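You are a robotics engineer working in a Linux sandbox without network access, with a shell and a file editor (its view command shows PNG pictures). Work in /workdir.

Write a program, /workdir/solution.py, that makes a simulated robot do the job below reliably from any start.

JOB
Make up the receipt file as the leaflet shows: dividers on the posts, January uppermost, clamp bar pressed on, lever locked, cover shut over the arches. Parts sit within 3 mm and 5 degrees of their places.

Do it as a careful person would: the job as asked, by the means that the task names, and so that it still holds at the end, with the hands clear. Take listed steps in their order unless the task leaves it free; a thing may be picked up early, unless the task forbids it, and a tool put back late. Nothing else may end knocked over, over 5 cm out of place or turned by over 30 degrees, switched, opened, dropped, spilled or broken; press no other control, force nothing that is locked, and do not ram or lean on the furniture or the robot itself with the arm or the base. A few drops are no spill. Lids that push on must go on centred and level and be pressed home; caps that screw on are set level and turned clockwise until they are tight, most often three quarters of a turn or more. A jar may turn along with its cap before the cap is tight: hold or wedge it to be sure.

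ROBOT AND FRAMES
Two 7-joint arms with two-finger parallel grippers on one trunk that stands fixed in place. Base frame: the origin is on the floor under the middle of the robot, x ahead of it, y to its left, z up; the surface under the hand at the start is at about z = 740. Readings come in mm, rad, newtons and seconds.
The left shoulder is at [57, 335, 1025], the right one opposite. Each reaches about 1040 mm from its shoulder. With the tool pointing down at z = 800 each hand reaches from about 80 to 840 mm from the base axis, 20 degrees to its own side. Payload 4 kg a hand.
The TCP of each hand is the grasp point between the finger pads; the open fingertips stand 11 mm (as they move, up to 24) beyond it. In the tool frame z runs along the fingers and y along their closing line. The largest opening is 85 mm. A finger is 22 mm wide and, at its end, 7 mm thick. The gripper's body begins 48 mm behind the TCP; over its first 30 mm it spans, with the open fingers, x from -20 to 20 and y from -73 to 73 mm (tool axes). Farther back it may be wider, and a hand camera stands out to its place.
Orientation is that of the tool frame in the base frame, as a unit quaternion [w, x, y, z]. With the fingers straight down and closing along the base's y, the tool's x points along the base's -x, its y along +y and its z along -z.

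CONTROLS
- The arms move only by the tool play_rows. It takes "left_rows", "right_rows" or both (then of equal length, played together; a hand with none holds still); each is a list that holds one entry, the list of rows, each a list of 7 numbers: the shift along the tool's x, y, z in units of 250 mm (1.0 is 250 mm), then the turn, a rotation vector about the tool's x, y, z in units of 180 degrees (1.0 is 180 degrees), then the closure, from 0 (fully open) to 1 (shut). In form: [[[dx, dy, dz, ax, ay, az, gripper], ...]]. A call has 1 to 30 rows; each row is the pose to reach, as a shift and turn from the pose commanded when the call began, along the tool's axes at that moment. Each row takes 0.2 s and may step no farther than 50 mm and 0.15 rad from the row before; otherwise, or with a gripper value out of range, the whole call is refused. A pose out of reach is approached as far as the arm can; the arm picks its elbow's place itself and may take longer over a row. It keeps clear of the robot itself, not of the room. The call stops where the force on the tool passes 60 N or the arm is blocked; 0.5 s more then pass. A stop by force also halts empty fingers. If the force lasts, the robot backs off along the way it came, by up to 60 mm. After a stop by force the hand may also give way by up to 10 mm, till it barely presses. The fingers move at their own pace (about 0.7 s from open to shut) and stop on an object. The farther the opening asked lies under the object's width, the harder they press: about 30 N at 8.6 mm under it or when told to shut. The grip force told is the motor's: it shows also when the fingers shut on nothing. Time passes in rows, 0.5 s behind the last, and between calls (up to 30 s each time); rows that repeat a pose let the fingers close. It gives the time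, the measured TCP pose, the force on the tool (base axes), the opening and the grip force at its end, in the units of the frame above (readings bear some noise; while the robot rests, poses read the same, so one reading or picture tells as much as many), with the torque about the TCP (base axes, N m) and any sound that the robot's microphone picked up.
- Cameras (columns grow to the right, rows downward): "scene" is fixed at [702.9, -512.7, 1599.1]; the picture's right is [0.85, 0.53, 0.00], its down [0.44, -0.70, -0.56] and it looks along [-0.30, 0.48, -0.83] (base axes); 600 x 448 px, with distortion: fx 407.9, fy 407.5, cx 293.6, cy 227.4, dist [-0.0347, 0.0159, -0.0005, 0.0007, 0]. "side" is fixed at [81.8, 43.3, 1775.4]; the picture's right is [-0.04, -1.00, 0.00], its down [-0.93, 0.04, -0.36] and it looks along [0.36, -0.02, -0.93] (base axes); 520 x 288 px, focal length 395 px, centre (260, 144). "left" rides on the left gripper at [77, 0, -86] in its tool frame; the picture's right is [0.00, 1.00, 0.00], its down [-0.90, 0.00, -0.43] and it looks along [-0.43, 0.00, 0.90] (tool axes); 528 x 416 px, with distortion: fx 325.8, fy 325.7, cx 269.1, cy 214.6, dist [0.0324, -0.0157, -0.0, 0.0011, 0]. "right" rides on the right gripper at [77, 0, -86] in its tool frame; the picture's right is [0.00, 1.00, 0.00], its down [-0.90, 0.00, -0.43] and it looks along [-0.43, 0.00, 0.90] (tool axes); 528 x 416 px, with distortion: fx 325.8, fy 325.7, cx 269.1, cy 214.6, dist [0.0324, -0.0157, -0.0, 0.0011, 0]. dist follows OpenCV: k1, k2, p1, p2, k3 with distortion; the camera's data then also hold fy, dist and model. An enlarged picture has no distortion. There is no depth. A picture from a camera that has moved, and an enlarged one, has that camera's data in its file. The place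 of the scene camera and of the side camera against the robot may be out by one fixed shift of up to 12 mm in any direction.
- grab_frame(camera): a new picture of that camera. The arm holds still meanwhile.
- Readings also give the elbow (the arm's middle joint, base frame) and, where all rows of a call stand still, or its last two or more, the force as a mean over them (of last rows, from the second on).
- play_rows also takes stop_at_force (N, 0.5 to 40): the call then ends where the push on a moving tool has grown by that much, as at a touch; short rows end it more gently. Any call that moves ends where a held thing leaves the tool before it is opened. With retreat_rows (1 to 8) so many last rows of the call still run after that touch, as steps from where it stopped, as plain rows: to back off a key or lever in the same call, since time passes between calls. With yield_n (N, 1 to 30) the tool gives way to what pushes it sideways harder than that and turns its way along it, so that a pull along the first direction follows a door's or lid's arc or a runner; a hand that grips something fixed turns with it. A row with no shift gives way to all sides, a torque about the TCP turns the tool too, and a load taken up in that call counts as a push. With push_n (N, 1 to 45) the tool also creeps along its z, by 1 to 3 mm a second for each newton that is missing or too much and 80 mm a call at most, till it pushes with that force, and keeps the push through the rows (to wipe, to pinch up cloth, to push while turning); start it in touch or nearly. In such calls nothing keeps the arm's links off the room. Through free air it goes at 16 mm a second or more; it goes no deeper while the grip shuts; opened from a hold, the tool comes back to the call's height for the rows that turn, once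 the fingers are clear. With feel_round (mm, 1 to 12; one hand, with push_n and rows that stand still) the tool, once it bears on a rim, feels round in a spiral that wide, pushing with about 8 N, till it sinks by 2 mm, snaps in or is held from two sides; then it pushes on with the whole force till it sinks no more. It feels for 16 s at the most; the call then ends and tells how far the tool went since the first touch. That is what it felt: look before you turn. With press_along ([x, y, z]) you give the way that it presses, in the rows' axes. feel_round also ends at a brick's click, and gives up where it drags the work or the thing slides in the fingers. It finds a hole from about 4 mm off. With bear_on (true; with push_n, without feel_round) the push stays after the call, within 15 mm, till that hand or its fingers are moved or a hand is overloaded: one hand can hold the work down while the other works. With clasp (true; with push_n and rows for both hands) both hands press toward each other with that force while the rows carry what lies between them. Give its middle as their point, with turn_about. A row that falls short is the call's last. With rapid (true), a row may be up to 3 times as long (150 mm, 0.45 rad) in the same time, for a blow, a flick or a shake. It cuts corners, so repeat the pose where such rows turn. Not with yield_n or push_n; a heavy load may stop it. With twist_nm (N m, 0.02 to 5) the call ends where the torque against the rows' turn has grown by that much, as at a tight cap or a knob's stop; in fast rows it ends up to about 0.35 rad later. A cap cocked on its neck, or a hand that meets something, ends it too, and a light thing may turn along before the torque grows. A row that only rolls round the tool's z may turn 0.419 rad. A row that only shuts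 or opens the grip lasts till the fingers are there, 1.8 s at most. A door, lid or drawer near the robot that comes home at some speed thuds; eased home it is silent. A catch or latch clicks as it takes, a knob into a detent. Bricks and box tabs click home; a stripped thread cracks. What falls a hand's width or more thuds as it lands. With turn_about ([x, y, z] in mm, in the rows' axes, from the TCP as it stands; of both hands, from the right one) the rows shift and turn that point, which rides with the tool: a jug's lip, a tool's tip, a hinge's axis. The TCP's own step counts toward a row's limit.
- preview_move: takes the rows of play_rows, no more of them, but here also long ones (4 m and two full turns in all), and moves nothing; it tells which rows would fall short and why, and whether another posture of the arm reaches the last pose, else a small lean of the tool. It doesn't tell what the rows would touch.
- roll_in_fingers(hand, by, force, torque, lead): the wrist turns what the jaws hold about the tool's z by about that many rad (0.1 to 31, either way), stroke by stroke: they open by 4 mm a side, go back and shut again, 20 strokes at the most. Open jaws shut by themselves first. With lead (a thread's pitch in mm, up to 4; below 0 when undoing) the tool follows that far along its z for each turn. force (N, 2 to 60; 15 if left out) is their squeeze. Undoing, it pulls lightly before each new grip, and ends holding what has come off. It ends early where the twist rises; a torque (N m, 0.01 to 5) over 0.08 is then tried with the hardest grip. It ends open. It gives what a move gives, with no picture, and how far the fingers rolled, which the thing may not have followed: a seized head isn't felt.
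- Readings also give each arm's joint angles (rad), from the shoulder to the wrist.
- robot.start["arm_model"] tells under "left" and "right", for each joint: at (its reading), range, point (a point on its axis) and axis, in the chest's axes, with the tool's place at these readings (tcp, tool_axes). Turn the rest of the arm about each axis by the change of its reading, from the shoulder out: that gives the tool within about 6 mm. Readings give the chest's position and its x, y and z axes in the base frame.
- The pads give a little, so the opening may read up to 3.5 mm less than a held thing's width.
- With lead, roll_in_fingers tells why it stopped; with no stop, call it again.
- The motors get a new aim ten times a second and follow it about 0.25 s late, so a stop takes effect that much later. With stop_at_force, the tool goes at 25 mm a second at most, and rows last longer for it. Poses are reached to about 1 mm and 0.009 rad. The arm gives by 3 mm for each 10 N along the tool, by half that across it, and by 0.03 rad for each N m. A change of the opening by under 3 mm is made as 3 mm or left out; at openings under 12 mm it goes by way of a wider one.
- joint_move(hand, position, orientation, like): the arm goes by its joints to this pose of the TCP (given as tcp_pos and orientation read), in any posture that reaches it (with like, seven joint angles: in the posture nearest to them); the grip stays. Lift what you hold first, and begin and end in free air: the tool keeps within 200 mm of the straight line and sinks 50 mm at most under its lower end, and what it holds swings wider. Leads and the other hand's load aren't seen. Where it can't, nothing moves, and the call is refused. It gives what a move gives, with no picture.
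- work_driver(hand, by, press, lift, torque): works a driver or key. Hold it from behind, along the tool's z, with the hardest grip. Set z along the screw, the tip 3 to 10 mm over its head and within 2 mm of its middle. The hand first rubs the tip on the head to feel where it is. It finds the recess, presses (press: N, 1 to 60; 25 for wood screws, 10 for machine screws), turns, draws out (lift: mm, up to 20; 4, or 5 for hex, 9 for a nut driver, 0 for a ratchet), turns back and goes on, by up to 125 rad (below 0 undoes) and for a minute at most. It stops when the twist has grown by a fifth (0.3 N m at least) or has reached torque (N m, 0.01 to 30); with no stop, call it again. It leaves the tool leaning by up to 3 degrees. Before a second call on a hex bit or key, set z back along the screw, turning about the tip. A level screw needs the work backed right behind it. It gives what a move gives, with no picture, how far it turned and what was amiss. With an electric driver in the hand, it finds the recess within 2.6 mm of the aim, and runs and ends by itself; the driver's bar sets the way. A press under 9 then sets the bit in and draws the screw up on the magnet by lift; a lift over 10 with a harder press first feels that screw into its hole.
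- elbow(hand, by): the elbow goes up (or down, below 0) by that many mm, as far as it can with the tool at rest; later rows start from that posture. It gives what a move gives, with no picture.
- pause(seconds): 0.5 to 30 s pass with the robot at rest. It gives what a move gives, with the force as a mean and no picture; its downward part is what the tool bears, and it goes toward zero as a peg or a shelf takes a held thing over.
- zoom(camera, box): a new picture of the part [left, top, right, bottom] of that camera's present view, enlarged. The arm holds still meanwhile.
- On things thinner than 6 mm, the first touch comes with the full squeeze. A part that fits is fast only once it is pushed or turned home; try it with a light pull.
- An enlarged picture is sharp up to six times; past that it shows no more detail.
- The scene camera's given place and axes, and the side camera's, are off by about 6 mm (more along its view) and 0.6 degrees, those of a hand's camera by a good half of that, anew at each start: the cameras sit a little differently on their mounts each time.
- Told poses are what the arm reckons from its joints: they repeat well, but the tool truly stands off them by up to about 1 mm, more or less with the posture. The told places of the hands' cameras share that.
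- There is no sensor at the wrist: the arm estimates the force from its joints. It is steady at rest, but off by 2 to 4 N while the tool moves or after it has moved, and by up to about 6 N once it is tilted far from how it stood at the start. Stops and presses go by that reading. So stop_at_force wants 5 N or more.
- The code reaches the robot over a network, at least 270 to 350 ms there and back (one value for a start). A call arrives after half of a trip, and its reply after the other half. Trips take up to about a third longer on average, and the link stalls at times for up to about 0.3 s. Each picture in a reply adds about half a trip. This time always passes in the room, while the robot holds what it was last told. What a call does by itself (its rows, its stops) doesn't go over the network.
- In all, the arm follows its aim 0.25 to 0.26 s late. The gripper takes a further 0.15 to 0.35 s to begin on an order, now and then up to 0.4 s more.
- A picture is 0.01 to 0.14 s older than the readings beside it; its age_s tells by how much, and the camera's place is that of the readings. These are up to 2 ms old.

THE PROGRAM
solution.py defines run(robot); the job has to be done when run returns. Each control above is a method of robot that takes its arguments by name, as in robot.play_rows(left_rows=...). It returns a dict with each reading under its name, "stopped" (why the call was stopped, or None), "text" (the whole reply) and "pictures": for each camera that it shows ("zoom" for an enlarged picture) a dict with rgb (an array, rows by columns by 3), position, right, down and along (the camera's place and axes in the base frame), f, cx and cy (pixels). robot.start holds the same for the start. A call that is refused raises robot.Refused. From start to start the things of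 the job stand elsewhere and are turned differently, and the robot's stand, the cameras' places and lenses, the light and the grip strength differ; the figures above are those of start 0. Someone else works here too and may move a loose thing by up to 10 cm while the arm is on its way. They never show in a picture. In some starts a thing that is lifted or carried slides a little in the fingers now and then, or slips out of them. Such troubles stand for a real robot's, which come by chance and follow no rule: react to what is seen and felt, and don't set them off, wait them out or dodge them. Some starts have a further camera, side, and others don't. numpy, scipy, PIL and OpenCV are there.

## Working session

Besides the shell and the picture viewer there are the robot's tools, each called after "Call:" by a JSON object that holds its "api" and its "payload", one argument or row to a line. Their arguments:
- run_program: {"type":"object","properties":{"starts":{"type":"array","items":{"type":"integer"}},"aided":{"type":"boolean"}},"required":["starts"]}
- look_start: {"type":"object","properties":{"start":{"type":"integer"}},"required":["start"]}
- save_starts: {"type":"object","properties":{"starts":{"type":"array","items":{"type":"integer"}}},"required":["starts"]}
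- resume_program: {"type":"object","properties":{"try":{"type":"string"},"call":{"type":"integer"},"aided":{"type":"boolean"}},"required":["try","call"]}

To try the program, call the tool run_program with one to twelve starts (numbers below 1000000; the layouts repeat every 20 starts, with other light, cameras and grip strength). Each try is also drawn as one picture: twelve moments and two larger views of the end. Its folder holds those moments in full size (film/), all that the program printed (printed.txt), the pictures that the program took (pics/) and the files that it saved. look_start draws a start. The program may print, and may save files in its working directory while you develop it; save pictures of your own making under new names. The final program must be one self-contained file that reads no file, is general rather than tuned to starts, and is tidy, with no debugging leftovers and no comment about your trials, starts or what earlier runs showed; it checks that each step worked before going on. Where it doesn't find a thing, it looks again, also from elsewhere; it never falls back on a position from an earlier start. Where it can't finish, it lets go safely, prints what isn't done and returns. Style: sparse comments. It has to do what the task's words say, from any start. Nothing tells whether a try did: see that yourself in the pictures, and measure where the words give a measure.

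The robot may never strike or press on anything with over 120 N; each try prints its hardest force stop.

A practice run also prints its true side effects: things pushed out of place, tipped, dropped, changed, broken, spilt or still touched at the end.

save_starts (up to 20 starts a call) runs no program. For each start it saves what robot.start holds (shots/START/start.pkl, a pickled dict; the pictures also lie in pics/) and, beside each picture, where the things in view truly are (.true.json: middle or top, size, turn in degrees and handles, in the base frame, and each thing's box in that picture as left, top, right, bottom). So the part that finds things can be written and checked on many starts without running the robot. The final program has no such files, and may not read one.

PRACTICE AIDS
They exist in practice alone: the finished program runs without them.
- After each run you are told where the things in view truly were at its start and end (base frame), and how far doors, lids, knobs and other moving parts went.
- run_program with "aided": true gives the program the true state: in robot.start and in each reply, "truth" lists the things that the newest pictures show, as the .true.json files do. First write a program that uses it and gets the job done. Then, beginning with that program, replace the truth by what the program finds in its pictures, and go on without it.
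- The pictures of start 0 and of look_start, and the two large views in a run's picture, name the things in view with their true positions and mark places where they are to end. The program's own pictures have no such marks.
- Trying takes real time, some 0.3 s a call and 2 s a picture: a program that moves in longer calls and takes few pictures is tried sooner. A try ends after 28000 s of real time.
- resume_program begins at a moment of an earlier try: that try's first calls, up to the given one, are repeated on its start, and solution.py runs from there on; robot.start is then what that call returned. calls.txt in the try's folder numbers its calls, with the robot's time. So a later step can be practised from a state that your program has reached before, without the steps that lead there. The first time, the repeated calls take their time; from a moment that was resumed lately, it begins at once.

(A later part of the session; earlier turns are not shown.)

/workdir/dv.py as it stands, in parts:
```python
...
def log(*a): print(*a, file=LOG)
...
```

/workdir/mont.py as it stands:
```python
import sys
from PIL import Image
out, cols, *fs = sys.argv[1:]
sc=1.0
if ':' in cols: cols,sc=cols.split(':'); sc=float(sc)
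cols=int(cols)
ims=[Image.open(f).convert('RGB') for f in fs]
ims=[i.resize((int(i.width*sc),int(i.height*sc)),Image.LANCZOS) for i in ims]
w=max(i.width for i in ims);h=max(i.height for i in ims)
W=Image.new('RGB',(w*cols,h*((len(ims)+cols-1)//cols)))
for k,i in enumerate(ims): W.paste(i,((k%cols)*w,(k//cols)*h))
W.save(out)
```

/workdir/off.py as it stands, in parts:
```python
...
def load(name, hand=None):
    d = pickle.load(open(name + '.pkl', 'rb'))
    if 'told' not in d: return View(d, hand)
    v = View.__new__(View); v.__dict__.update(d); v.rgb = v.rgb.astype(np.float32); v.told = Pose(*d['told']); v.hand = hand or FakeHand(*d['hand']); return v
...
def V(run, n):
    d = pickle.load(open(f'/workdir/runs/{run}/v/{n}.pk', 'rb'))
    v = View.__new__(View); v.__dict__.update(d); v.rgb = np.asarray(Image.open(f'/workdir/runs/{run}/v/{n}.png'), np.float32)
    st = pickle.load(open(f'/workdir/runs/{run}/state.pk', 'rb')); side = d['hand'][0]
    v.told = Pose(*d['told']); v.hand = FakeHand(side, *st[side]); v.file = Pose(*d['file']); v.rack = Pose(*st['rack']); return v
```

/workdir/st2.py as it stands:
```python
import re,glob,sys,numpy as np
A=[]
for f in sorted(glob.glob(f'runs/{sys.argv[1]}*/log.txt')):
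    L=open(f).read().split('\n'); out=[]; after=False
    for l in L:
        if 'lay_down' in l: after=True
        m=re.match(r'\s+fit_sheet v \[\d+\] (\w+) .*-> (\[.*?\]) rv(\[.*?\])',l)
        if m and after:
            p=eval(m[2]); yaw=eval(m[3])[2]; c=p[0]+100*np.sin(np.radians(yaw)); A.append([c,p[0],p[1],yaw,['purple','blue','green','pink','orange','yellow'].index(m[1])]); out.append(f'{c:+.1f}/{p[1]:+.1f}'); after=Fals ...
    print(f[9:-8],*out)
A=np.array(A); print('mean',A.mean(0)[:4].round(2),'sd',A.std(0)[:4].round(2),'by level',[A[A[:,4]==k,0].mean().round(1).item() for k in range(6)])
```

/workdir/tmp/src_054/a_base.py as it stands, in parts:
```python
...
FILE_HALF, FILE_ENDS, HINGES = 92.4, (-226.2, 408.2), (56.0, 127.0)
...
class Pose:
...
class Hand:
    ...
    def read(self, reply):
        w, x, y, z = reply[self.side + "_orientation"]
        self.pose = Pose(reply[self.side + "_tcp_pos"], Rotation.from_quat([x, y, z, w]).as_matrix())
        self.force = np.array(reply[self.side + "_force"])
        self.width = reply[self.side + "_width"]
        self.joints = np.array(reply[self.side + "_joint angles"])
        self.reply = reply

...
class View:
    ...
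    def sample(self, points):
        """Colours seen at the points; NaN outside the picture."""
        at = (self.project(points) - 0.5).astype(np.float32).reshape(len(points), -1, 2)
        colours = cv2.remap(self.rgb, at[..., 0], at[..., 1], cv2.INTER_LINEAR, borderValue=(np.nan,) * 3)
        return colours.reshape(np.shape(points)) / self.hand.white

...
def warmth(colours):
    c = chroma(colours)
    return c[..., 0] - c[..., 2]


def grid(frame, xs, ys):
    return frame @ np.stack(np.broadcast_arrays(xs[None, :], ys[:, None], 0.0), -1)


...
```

```bash
cd /workdir; python st2.py 054 | tail -1; python st.py 054 | sed 's/fitbar 1 plate 3 ffNone 0 lever 0//' | cut -c1-150; grep cover_is_shut runs/054_start91/log.txt; n=$(grep cover_is_shut runs/054_start91/log.txt | head -1 | sed 's/.*\[\([0-9]*\)\].*/\1/'); m=$(grep cover_is_shut runs/054_start94/log.txt | head -1 | sed 's/.*\[\([0-9]*\)\].*/\1/'); python mont.py tmp/m.png 2 runs/054_start91/v/$n.png runs/054_start94/v/$m.png
cat > t19.py <<'E'
exec(open('off.py').read())
import re
for f in sorted(glob.glob('runs/05[14]*/log.txt')+glob.glob('runs/033*/log.txt')):
    run=f.split('/')[1]; n=re.findall(r'cover_is_shut v \[(\d+)\]', open(f).read())[0]
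    v=V(run,int(n)); F=Pose(*pickle.load(open(f'runs/{run}/v/{n}.pk','rb'))['file'])
    b=warmth(v.sample(grid(F, np.linspace(-70, 70, 15), FILE_ENDS[0] - np.linspace(8, 16, 5)))); d=warmth(v.sample(grid(F, np.linspace(-70, 70, 15), np.linspace(-190, -30, 15))))
    print(run[9:], f'{np.nanmin(b):.2f} {np.nanmedian(b):.2f} nan{np.isnan(b).mean():.1f} {np.median(d):.2f} {d.max():.2f}', end=' | ')
E
python t19.py
```

```text
mean [ 0.07 -0.09 -0.11  0.09] sd [0.74 0.61 1.09 0.24] by level [0.5, 0.1, -0.0, 0.0, 0.1, -0.3]
054_start102 nudge 0  raise 1 shutchk 1 70.7 r draw_divider:868 [217.0, 69.1, 192.0] d [-0.4, 0.4, 0.3] F [3.5, 0.4, -5.1] w 0.0 S spot:bl[-6,-4,0]+2 
054_start104 nudge 0  raise 1 shutchk 1 spot:pu[-8,-2,-1]+3 spot:pi[6,5,-3]-2
054_start86 nudge 0  raise 1 shutchk 1
054_start88 nudge 0  raise 1 shutchk 1
054_start91 nudge 0  raise 1 shutchk 3 EXC shut_cover Failed('it did not catch on the arches')
054_start92 nudge 0  raise 1 shutchk 1 spot:or[0,-5,0]+0
054_start93 nudge 0  raise 1 shutchk 1 spot:gr[-8,-5,-2]+3 spot:pi[-11,-6,-1]+4
054_start94 nudge 0  raise 1 shutchk 1
054_start95 nudge 0  raise 1 shutchk 1
054_start96 nudge 0  raise 1 shutchk 1
   cover_is_shut v [67] -> False  
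   cover_is_shut v [68] -> False  
   cover_is_shut v [69] -> False  
60 0.13 0.14 nan0.0 -0.03 -0.03 | 66 0.13 0.14 nan0.0 -0.04 -0.03 | 68 0.12 0.14 nan0.0 -0.04 -0.03 | 71 0.12 0.14 nan0.0 -0.03 -0.02 | 72 0.13 0.14 nan0.0 -0.03 -0.02 | 73 0.13 0.14 nan0.0 -0.03 -0.02 | 74 0.12 0.14 nan0.0 -0.03 -0.03 | 76 0.13 0.14 nan0.0 -0.03 -0.03 | 80 0.13 0.14 nan0.0 -0.03 -0.03 | 81 0.12 0.14 nan0.0 -0.03 -0.02 | 82 0.13 0.15 nan0.0 -0.03 -0.03 | 83 0.13 0.14 nan0.0 -0.04 -0.03 | 84 0.13 0.15 nan0.0 -0.03 -0.02 | 85 0.13 0.14 nan0.0 -0.03 -0.02 | 87 0.13 0.14 nan0.0 -0.03 -0.03 | 89 0.13 0.14 nan0.0 -0.03 -0.02 | 90 0.13 0.14 nan0.0 -0.03 -0.03 | 97 0.12 0.15 nan0.0 -0.03 -0.02 | 98 0.13 0.14 nan0.0 -0.03 -0.03 | 99 0.13 0.14 nan0.0 -0.03 -0.02 | 102 0.13 0.15 nan0.0 -0.03 -0.02 | 104 0.14 0.15 nan0.0 -0.02 -0.02 | 86 0.12 0.14 nan0.0 -0.03 -0.02 | 88 0.13 0.14 nan0.0 -0.03 -0.03 | 91 0.11 0.12 nan0.0 -0.06 -0.05 | 92 0.12 0.14 nan0.0 -0.04 -0.03 | 93 0.13 0.14 nan0.0 -0.03 -0.03 | 94 0.13 0.14 nan0.0 -0.04 -0.03 | 95 0.13 0.14 nan0.0 -0.03 -0.03 | 96 0.13 0.15 nan0.0 -0.04 -0.03 | 
```

View /workdir/tmp/m.png

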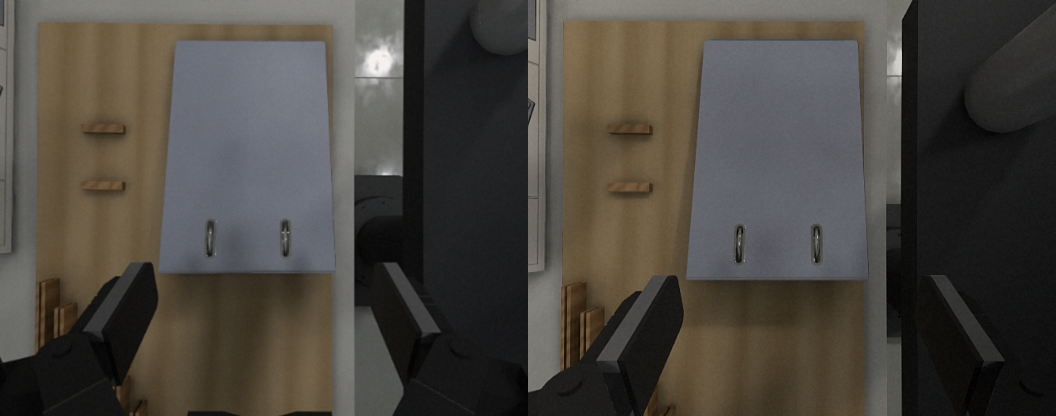

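```bash
cd /workdir && cat build.sh && wc -l src/*.py && cat src/b_see.py
```

```text
#!/bin/bash
cat src/*.py ${1:+dev.py} "$@" > solution.py
  344 src/a_base.py
  374 src/b_see.py
  576 src/c_job.py
 1294 total


def spot_file(views):
    """Rough place of the file: the best match of its outline on the wooden board in a plan view."""
    cell = 4.0
    xs, ys = np.arange(120, 880, cell), np.arange(-640, 640, cell)
    seen = np.array([warmth(view.sample(grid(Pose([0, 0, FILE_Z]), xs, ys))) for view in views])
    wood = np.nan_to_num(np.clip((seen - 0.09) / 0.06, -1, 1)).sum(0) / np.maximum(np.isfinite(seen).sum(0), 1)
    best = (-np.inf, None)
    us, vs = np.arange(-170, 340, cell), np.arange(-300, 490, cell)
    for yaw in np.arange(-10, 10.1, 2):
        x, y, _ = np.moveaxis(grid(Pose(R=turn(Z, -yaw)), us, vs), -1, 0)

        def within(x0, x1, y0, y1, margin=0):
            return (x > x0 - margin) & (x < x1 + margin) & (y > y0 - margin) & (y < y1 + margin)

        pattern = 2.0 * within(*BOARD) - within(*BOARD, margin=25)
        pattern[within(-FILE_HALF, FILE_HALF, *FILE_ENDS)] = -1
        pattern[within(110, 400, -20, 500)] = 0
        score = cv2.matchTemplate(wood.astype(np.float32), pattern.astype(np.float32), cv2.TM_CCORR) / np.abs(pattern).sum()
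        row, column = np.unravel_index(score.argmax(), score.shape)
        if score[row, column] > best[0]:
            best = score[row, column], Pose([xs[column] - us[0], ys[row] - vs[0], FILE_Z], turn(Z, yaw))
    return best[1] if best[0] > 0.3 else None


def file_edges(view, frame, reach):
    """The cover's outline against the wood, where the view has the cover's side of it."""
    (y0, y1), half = FILE_ENDS, FILE_HALF
    edges = []
    for points, normal in ((line((-half, y0 + 8), (-half, y1 - 8), 5), -X), (line((half, y0 + 8), (half, y1 - 8), 5), X),
                           (line((8 - half, y0), (half - 8, y0), 4), -Y), (line((8 - half, y1), (half - 8, y1), 4), Y)):
        points = points[np.isfinite(view.sample(frame @ points)[:, 0])]
        if len(points) < 6 or (frame.inv() @ view.camera.p - points[0]) @ normal > 0:
            continue
        t, colours = profiles(view, frame, points, normal, reach)
        warm = warmth(colours)
        rows, k, found = peaks(t, gaussian_filter1d(warm, 2, axis=1, order=1))
        inner, outer = warm[rows, k - 7], warm[rows, k + 7]
        cover = (np.abs(inner + 0.05) < 0.13) & (colours[rows, k - 7].sum(1) > 90)
        good = cover & (outer - inner > 0.12) & (outer - inner < 0.42)
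        if good.sum() >= 6:
            edges.append(Edge(view, frame, points, normal, found, good))
    return edges


class FingerHole:
    """The hole in the spine, through which the wood shows."""

    def __init__(self, view, frame):
        steps = np.arange(-24, 24.1, 0.5)
        points = grid(frame + frame.R @ FINGER_HOLE, steps, steps)
        warm = np.nan_to_num(warmth(view.sample(points)))
        wood = np.clip((warm - np.median(warm) - 0.08) / 0.1, 0, 1)
        self.found = 250 < wood.sum() / 4 < 620
        self.view, self.sight = view, view.sight(np.tensordot(wood, points) / max(wood.sum(), 1))

    def misses(self, frame):
        return np.full(10, (self.view.hit(self.sight, frame) - FINGER_HOLE)[1])


def fit_frame(frame, edges, spread):
    """Shifts and turns a frame onto edges; spread is how far it may be out in x, y, z and yaw."""
    def misses(change):
        return np.concatenate([edge.misses(moved(frame, change)) for edge in edges] + [change / spread])

    return moved(frame, least_squares(misses, np.zeros(4), loss="cauchy", f_scale=0.4).x)


class Pad:
    """The grey flank of an open finger's pad, which the hand's camera always has in sight."""

    def __init__(self, view, side):
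        self.view = view
        self.frame = view.tool @ Pose(PAD_FLANK * [1, side, 1], np.column_stack([side * Y, Z, side * X]))
        cell = 0.25
        xs, ys = np.arange(-18, 18.1, cell), np.arange(-36, 36.1, cell)
        colours = np.nan_to_num(view.sample(grid(self.frame, xs, ys)))
        light = cv2.GaussianBlur(np.log(colours.sum(-1) + 20), (0, 0), 1.5)
        along, across = np.clip(np.gradient(light), -0.08, 0.08).astype(np.float32)
        sides, tip = np.zeros((2, 151, 23), np.float32)
        sides[:, 0], sides[:110, -1], tip[-1] = 1, -1, 1
        score = cv2.matchTemplate(across, sides, cv2.TM_CCORR) + cv2.matchTemplate(np.abs(along), 3 * tip, cv2.TM_CCORR)
        row, column = np.unravel_index(score.argmax(), score.shape)
        self.sight = view.sight(self.frame @ [xs[column + 11], ys[row + 75], 0])
        self.colour = colours[row + 15:row + 125, column + 5:column + 18].mean((0, 1))

    def misses(self):
        return self.view.hit(self.sight, self.frame)[:2]


def balance_white(view):
    grey = sum(Pad(view, side).colour for side in (-1, 1))
    view.hand.white = view.hand.white * grey / grey.mean()


def calibrate(frame, views, hands):
    """Fits the file's place together with the mount errors of the hands' cameras."""
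    spread = np.tile([4, 4, 4, 0.35, 0.35, 0.35], len(hands))
    pads = [Pad(view, side) for view in views for side in (-1, 1)]

    def place(values):
        for hand, error in zip(hands, values[3:].reshape(-1, 6)):
            hand.mount_error = error
        return moved(frame, np.insert(values[:3], 2, 0))

    def misses(values):
        trial = place(values)
        return np.concatenate([edge.misses(trial) * 3 / len(edge.sights) ** 0.5 for edge in edges]
                              + [pad.misses() for pad in pads] + [values[3:] / spread])

    for reach in (9.0, 4.0, 2.0):
        edges = [edge for view in views for edge in file_edges(view, frame, reach)]
        if len(edges) < 6:
            return None
        guess = np.r_[np.zeros(3), np.ravel([hand.mount_error for hand in hands])]
        frame = place(least_squares(misses, guess, loss="soft_l1", f_scale=0.5, x_scale="jac").x)
    return frame if np.median(np.abs(np.concatenate([edge.misses(frame) for edge in edges]))) < 0.6 else None


def fit_file(view, frame):
    """The file's place after a small shift, or None where it is not there."""
    for reach in (8.0, 8.0, 5.0, 2.5):
        hole = FingerHole(view, frame)
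        edges = file_edges(view, frame, reach) if hole.found else []
        if sum(abs(edge.normal[0]) * len(edge.sights) for edge in edges) < 30:
            return None
        frame = fit_frame(frame, edges + [hole], np.array([50, 50, 0.01, 20]))
    return frame if np.median(np.abs(np.concatenate([edge.misses(frame) for edge in edges]))) < 0.6 else None


def follow_file(view, frame):
    """The file's place, sought ever farther from where it last lay."""
    shifts = grid(Pose(), np.arange(-96, 97, 12), np.arange(-96, 97, 16)).reshape(-1, 3)
    return next(filter(None, (fit_file(view, frame + shift) for shift in sorted(shifts, key=np.linalg.norm))), None)


def hue_match(colours, name, least):
    """True where a colour has the hue of the named divider and at least the given saturation."""
    rgb = np.nan_to_num(colours).reshape(1, -1, 3).astype(np.float32) / 255
    h, s, v = cv2.cvtColor(rgb, cv2.COLOR_RGB2HSV)[0].T
    off = np.abs((h[:, None] - np.array(list(DIVIDERS.values())) + 180) % 360 - 180)
    match = (off.argmin(1) == list(DIVIDERS).index(name)) & (off.min(1) < 28) & (s > least) & (v > 0.1)
    return match.reshape(colours.shape[:-1])


def sheet_colour(view, frame, name):
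    inside = view.sample(grid(frame, np.linspace(-50, 50, 20), np.linspace(-45, -15, 8)))
    own = hue_match(inside, name, 0.25)
    return np.median(chroma(inside[own]), axis=0) if own.mean() > 0.5 else None


def spot_sheet(view, frame, name):
    """Rough pose of a held divider that may have slid in its own plane."""
    colour = sheet_colour(view, frame @ Pose(-80 * Y), name)
    if colour is None:
        return None
    best = (-np.inf, None)
    xs, ys = np.arange(-140.0, 141), np.arange(-160.0, 71)
    x, y = np.meshgrid(xs[50:-50], ys[90:-40])
    inward = np.minimum(SHEET_HALF - np.abs(x), SHEET_MARGIN - y)
    pattern = (np.sign(inward) * (np.abs(inward) < 12)).astype(np.float32)
    for yaw in np.arange(-15, 15.1, 1.5):
        turned = frame @ Pose(R=turn(Z, yaw))
        unlike = np.nan_to_num(np.linalg.norm(chroma(view.sample(grid(turned, xs, ys))) - colour, axis=-1), nan=0.06)
        score = cv2.matchTemplate(np.clip((0.06 - unlike) / 0.02, -1, 1).astype(np.float32), pattern, cv2.TM_CCORR)
        row, column = np.unravel_index(score.argmax(), score.shape)
        if score[row, column] > best[0]:
            best = score[row, column], turned @ Pose([column - 50, row - 90, 0])
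    return best[1]


def fit_sheet(view, frame, name):
    """The pose of a divider (origin between its holes, on its face) from its punched end."""
    colour = sheet_colour(view, frame, name)
    if colour is None:
        return None
    half, margin = SHEET_HALF, SHEET_MARGIN
    for reach in (6.0, 2.0):
        edges = []
        for points, normal in ((line((4 - half, margin), (half - 4, margin), 2.5), Y),
                               (line((-half, -50), (-half, margin - 4), 2.5), -X),
                               (line((half, -50), (half, margin - 4), 2.5), X)):
            t, colours = profiles(view, frame, points, normal, reach)
            unlike = np.linalg.norm(chroma(colours) - colour, axis=-1)
            rise = gaussian_filter1d(unlike, 2, axis=1, order=1)
            rows, k, found = peaks(t, rise, rise * (np.roll(unlike, 6, axis=1) < 0.05))
            good = (unlike[rows, k - 7] < 0.05) & (unlike[rows, k + 7] - unlike[rows, k - 7] > 0.05)
            if good.sum() < 6:
                return None
            edges.append(Edge(view, frame, points, normal, found, good))
        frame = fit_frame(frame, edges, np.array([50, 50, 10, 20]))
    return frame if all(np.median(np.abs(edge.misses(frame))) < 0.5 for edge in edges) else None


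def find_divider(view, rack, name):
    """A divider that stands in the rack: a frame at the punched end of its top edge, y along that edge."""
    top = rack + RACK_TOP * Z
    cell, spacing = 0.4, 2.0
    xs, ys = np.arange(90, 280, cell), np.arange(-20, 500, spacing)
    colours = view.sample(grid(top, xs, ys))
    seen = np.isfinite(colours[..., 0])
    colours = gaussian_filter1d(np.nan_to_num(colours), 0.8, axis=0)
    tint = np.cos(np.radians(DIVIDERS[name] - np.array([0, 120, 240])))
    ridge = -gaussian_filter1d(colours @ tint, 0.9 / cell, axis=1, order=2, truncate=6) / np.median(colours[seen])
    ridge = np.maximum(ridge, 0) * hue_match(colours, name, 0.06)
    evidence = ((ridge / (ridge + 0.008) - 0.22) * seen).astype(np.float32)
    pattern = np.r_[np.full(int(170 / spacing), 1.0), np.full(int(24 / spacing), -2.0)].astype(np.float32)[:, None]
    best = (-np.inf,)
    for slope in np.arange(-0.06, 0.061, 0.003):
        shear = np.array([[1, slope * spacing / cell, 0], [0, 1, 0]])
        straight = cv2.warpAffine(evidence, shear, evidence.shape[::-1], flags=cv2.WARP_INVERSE_MAP | cv2.INTER_LINEAR)
        score = cv2.matchTemplate(straight, pattern, cv2.TM_CCORR)
        row, column = np.unravel_index(score.argmax(), score.shape)
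        if score[row, column] > best[0]:
            end = row + int(170 / spacing) - 0.5
            best = score[row, column], xs[column] + slope * end * spacing, ys[0] + end * spacing, slope
    score, x, y, slope = best
    return top @ Pose([x, y, 0], turn(Z, -np.degrees(slope))) if score > 12 else None


def fit_plate(view, bar):
    """The pose of the clamp bar (origin under its middle) from its ends, seen from above against the yellow divider."""
    length, width, thickness = BAR_PLATE
    frame = bar @ Pose(thickness * Z)
    for reach in (7.0, 1.5):
        edges = []
        for end in (-1, 1):
            for points, normal in ((line((end * length, -5), (end * length, 5), 1), end * X),
                                   (line((end * 46, width), (end * 56, width), 1), Y),
                                   (line((end * 46, -width), (end * 56, -width), 1), -Y)):
                t, colours = profiles(view, frame, points, normal, reach)
                yellow = colours @ [0.5, 0.5, -1]
                rows, k, found = peaks(t, gaussian_filter1d(yellow, 2, axis=1, order=1))
                inner, outer = yellow[rows, k - 7], yellow[rows, k + 7]
                good = (outer - inner > 12) & (inner < 0.75 * outer)
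                if good.sum() >= 4:
                    edges.append(Edge(view, frame, points, normal, found, good))
        if len(edges) < 4:
            return None
        frame = fit_frame(frame, edges, np.array([50, 50, 1, 20]))
    if len(edges) < 5 or any(abs(np.median(edge.misses(frame))) > 1 for edge in edges):
        return None
    return frame @ Pose(-thickness * Z)


def bar_evidence(view, frame, xs, ys):
    """How much each cell of a plan looks like the clamp bar's black block, and how much like its metal plate."""
    points = grid(frame, xs, ys)
    colours = view.sample(points)
    seen = np.isfinite(colours[..., 0]) & ~view.behind_fingers(points)
    colours = np.clip(np.nan_to_num(colours), 0, 255)
    ground = cv2.medianBlur(colours.astype(np.uint8), 2 * int(24 / (xs[1] - xs[0])) + 1).astype(np.float32)
    light = colours.sum(-1) / (ground.sum(-1) + 10)
    plain = np.clip((0.14 - warmth(colours)) / 0.07, 0, 1) * seen
    dark = np.clip((0.72 - light) / 0.2, 0, 1)
    unlike = np.linalg.norm(chroma(colours) - chroma(ground), axis=-1) / 0.05 + np.maximum(light - 1.05, 0) / 0.3
    return (plain * dark).astype(np.float32), (plain * (1 - dark) * np.minimum(unlike, 1)).astype(np.float32)


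def spot_bar(view, frame):
    """Likely places of the clamp bar, the best first: a black block with plate beyond both its ends."""
    cell, frame = 1.5, frame + 12 * Z
    xs, ys = np.arange(-120, 400, cell), np.arange(-400, 400, cell)
    block, plate = bar_evidence(view, frame, xs, ys)
    steps, yaws, scores = np.arange(-42, 43) * cell, np.arange(0, 180, 7.5), []
    for yaw in yaws:
        u, v, _ = np.abs(np.moveaxis(grid(Pose(R=turn(Z, -yaw)), steps, steps), -1, 0))
        inside, around = (u < 13) & (v < 6), (u < 22) & (v < 16) & ((u > 17) | (v > 11))
        ends = (u > 18) & (u < 56) & (v < 9)
        scores.append(cv2.filter2D(block, -1, inside / inside.sum() - 1.5 * around / around.sum())
                      + 0.6 * cv2.filter2D(plate, -1, ends / ends.sum()))
    x, y = np.meshgrid(xs, ys)
    eyelets = (np.abs(np.abs(x) - POST_X) < 14) & (np.abs(y - 165) < 35)
    mechanism = (np.abs(x) < 65) & (y > 8) & (y < 75)
    score = (np.max(scores, 0) - 0.5 * (eyelets | (x < -FILE_HALF) | (x > BOARD[1] + 10))) * ~mechanism
    places = []
    while len(places) < 3 and score.max() > 0.45:
        at = np.unravel_index(score.argmax(), score.shape)
        places.append(frame @ Pose([x[at], y[at], -9], turn(Z, yaws[np.argmax([s[at] for s in scores])])))
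        score[np.hypot(x - x[at], y - y[at]) < 40] = 0
    return places


def outline(eye, corners, steps):
    """The patch of a level plan, with these steps along both sides, that a convex body hides from the eye."""
    flat = (eye + (corners - eye) * eye[2] / (eye - corners)[:, 2:])[:, :2]
    hull = cv2.convexHull(((flat - steps[0]) / (steps[1] - steps[0]) * 16).astype(np.int32))
    return cv2.fillConvexPoly(np.zeros((len(steps),) * 2, np.uint8), hull, 255, cv2.LINE_AA, 4).astype(np.float32) / 255


def free_pose(values):
    x, y, z, yaw, pitch, roll = values
    return Pose([x, y, z], turn(Z, yaw) @ turn(Y, pitch) @ turn(X, roll))


def descend(mismatch, start, size, calls):
    simplex = np.vstack([start, start + size * np.diag([1, 1, 1.5, 1, 1.5, 3])])
    return minimize(lambda values: mismatch(free_pose(values)), start, method="Nelder-Mead",
                    options={"initial_simplex": simplex, "maxfev": calls})


def fit_bar(views, bar):
    """The clamp bar's full pose (origin under the middle of its plate) from its outline in several views."""
    cell, steps = 0.6, np.arange(-78, 78, 0.6)
    frame = Pose(bar @ [0, 0, 8])
    plans = [(view.camera.p - frame.p, *bar_evidence(view, frame, steps, steps)) for view in views]
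    signs = np.array(np.meshgrid([-1, 1], [-1, 1], [0, 1])).reshape(3, -1).T
    plate = signs * BAR_PLATE
    block = np.where(signs == 0, BAR_PLATE[2], signs * BAR_BLOCK)

    def mismatch(middle):
        pose, total = middle.ahead(-9.5), 0
        corners = pose @ plate
        # only the plate's uppermost face shows grey: the others mirror what the bar lies on
        axis = 1 + np.abs(pose.R[2, 1:]).argmax()
        face = corners[(signs[:, axis] > 0) == (pose.R[2, axis] > 0)]
        for eye, dark, metal in plans:
            black = outline(eye, pose @ block, steps)
            if (eye - pose.p) @ pose.R[:, 2] < 0:
                black *= 1 - outline(eye, corners, steps)
            total += np.vdot(black, 0.5 - dark) + 0.5 * np.vdot(outline(eye, face, steps) * (1 - black), 0.4 - metal)
        return total * cell ** 2 / len(plans)

    tries = [descend(mismatch, np.array([0, 0, 0, bar.yaw(), 0, roll]), 4, 220) for roll in (-90, -35, 0, 35, 90)]
    best = descend(mismatch, min(tries, key=lambda result: result.fun).x, 2, 300)
    return frame @ free_pose(best.x).ahead(-9.5) if best.fun < -70 else None


def tab_place(name):
    return (list(DIVIDERS).index(name) - 2.5) * SHEET_HALF / 3


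def colour_plan(view, points, name):
    """1 where a point shows the named divider's colour, -1 where it shows another and 0 where it is not seen."""
    colours = view.sample(points)
    own = hue_match(colours, name, 0.55 if name in ("orange", "yellow") else 0.22)
    return ((2 * own - 1) * (np.isfinite(colours[..., 0]) & ~view.behind_fingers(points))).astype(np.float32)


def find_fallen(views, frame, name):
    """The pose of a divider that lies or leans on the board, from its outline; the tab tells which way round it is."""
    cell, steps = 1.2, np.arange(-350, 350, 1.2)
    plane = Pose(frame @ [90, -60, 8], frame.R)
    plans = [(plane.inv() @ view.camera.p, colour_plan(view, grid(plane, steps, steps), name)) for view in views]
    own = cv2.morphologyEx((sum(plan for _, plan in plans) > 0).astype(np.uint8), cv2.MORPH_OPEN, np.ones((7, 7)))
    patch = max(cv2.findContours(own, cv2.RETR_EXTERNAL, cv2.CHAIN_APPROX_SIMPLE)[0], key=cv2.contourArea, default=None)
    if patch is None or cv2.contourArea(patch) * cell ** 2 < 0.3 * SHEET_HALF * SHEET_LENGTH:
        return None
    (x, y), (width, length), angle = cv2.minAreaRect(patch)
    yaw = angle + 90 * (width > length)
    signs = np.array([[-1, -1, 0], [-1, 1, 0], [1, 1, 0], [1, -1, 0]])
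    body = signs * [SHEET_HALF, SHEET_LENGTH / 2, 0]
    tab = signs * [10, TAB / 2, 0] + [tab_place(name), -(SHEET_LENGTH + TAB) / 2, 0]

    def mismatch(pose, corners=body):
        return -sum(np.vdot(outline(eye, pose @ corners, steps), plan) for eye, plan in plans)

    tries = [descend(mismatch, np.array([steps[0] + x * cell, steps[0] + y * cell, abs(lean), yaw, lean, 0]), 4, 200)
             for lean in (-55, -28, 0, 28, 55)]
    best = descend(mismatch, min(tries, key=lambda result: result.fun).x, 2, 300)
    ways = [free_pose(best.x) @ Pose(R=np.diag([a, b, a * b])) for a in (-1, 1) for b in (-1, 1)]
    pose = min(ways, key=lambda way: mismatch(way, tab))
    seen = sum(np.vdot(outline(eye, pose @ body, steps), np.abs(plan)) for eye, plan in plans)
    if -best.fun < 0.8 * seen or abs(pose.R[2, 2]) < 0.25 or not -35 < (pose @ body)[:, 2].min() < 25:
        return None
    return plane @ pose @ Pose((SHEET_LENGTH / 2 - SHEET_MARGIN) * Y)


def cover_is_shut(view, frame):
    """A cover that has not caught stands high, and from above the posts it hides the wood beyond the file's end."""
    beyond = warmth(view.sample(grid(frame, np.linspace(-70, 70, 15), FILE_ENDS[0] - np.linspace(8, 16, 5))))
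    dividers = warmth(view.sample(grid(frame, np.linspace(-70, 70, 15), np.linspace(-190, -30, 15))))
    return np.mean(beyond > 0.12) > 0.8 and np.mean(dividers < 0.12) > 0.95
```

```bash
cd /workdir && cat t19.py && python t19.py 2>&1 | tail -40
```

```text
exec(open('off.py').read())
import re
for f in sorted(glob.glob('runs/05[14]*/log.txt')+glob.glob('runs/033*/log.txt')):
    run=f.split('/')[1]; n=re.findall(r'cover_is_shut v \[(\d+)\]', open(f).read())[0]
    v=V(run,int(n)); F=Pose(*pickle.load(open(f'runs/{run}/v/{n}.pk','rb'))['file'])
    b=warmth(v.sample(grid(F, np.linspace(-70, 70, 15), FILE_ENDS[0] - np.linspace(8, 16, 5)))); d=warmth(v.sample(grid(F, np.linspace(-70, 70, 15), np.linspace(-190, -30, 15))))
    print(run[9:], f'{np.nanmin(b):.2f} {np.nanmedian(b):.2f} nan{np.isnan(b).mean():.1f} {np.median(d):.2f} {d.max():.2f}', end=' | ')
60 0.13 0.14 nan0.0 -0.03 -0.03 | 66 0.13 0.14 nan0.0 -0.04 -0.03 | 68 0.12 0.14 nan0.0 -0.04 -0.03 | 71 0.12 0.14 nan0.0 -0.03 -0.02 | 72 0.13 0.14 nan0.0 -0.03 -0.02 | 73 0.13 0.14 nan0.0 -0.03 -0.02 | 74 0.12 0.14 nan0.0 -0.03 -0.03 | 76 0.13 0.14 nan0.0 -0.03 -0.03 | 80 0.13 0.14 nan0.0 -0.03 -0.03 | 81 0.12 0.14 nan0.0 -0.03 -0.02 | 82 0.13 0.15 nan0.0 -0.03 -0.03 | 83 0.13 0.14 nan0.0 -0.04 -0.03 | 84 0.13 0.15 nan0.0 -0.03 -0.02 | 85 0.13 0.14 nan0.0 -0.03 -0.02 | 87 0.13 0.14 nan0.0 -0.03 -0.03 | 89 0.13 0.14 nan0.0 -0.03 -0.02 | 90 0.13 0.14 nan0.0 -0.03 -0.03 | 97 0.12 0.15 nan0.0 -0.03 -0.02 | 98 0.13 0.14 nan0.0 -0.03 -0.03 | 99 0.13 0.14 nan0.0 -0.03 -0.02 | 102 0.13 0.15 nan0.0 -0.03 -0.02 | 104 0.14 0.15 nan0.0 -0.02 -0.02 | 86 0.12 0.14 nan0.0 -0.03 -0.02 | 88 0.13 0.14 nan0.0 -0.03 -0.03 | 91 0.11 0.12 nan0.0 -0.06 -0.05 | 92 0.12 0.14 nan0.0 -0.04 -0.03 | 93 0.13 0.14 nan0.0 -0.03 -0.03 | 94 0.13 0.14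 nan0.0 -0.04 -0.03 | 95 0.13 0.14 nan0.0 -0.03 -0.03 | 96 0.13 0.15 nan0.0 -0.04 -0.03 | 
```

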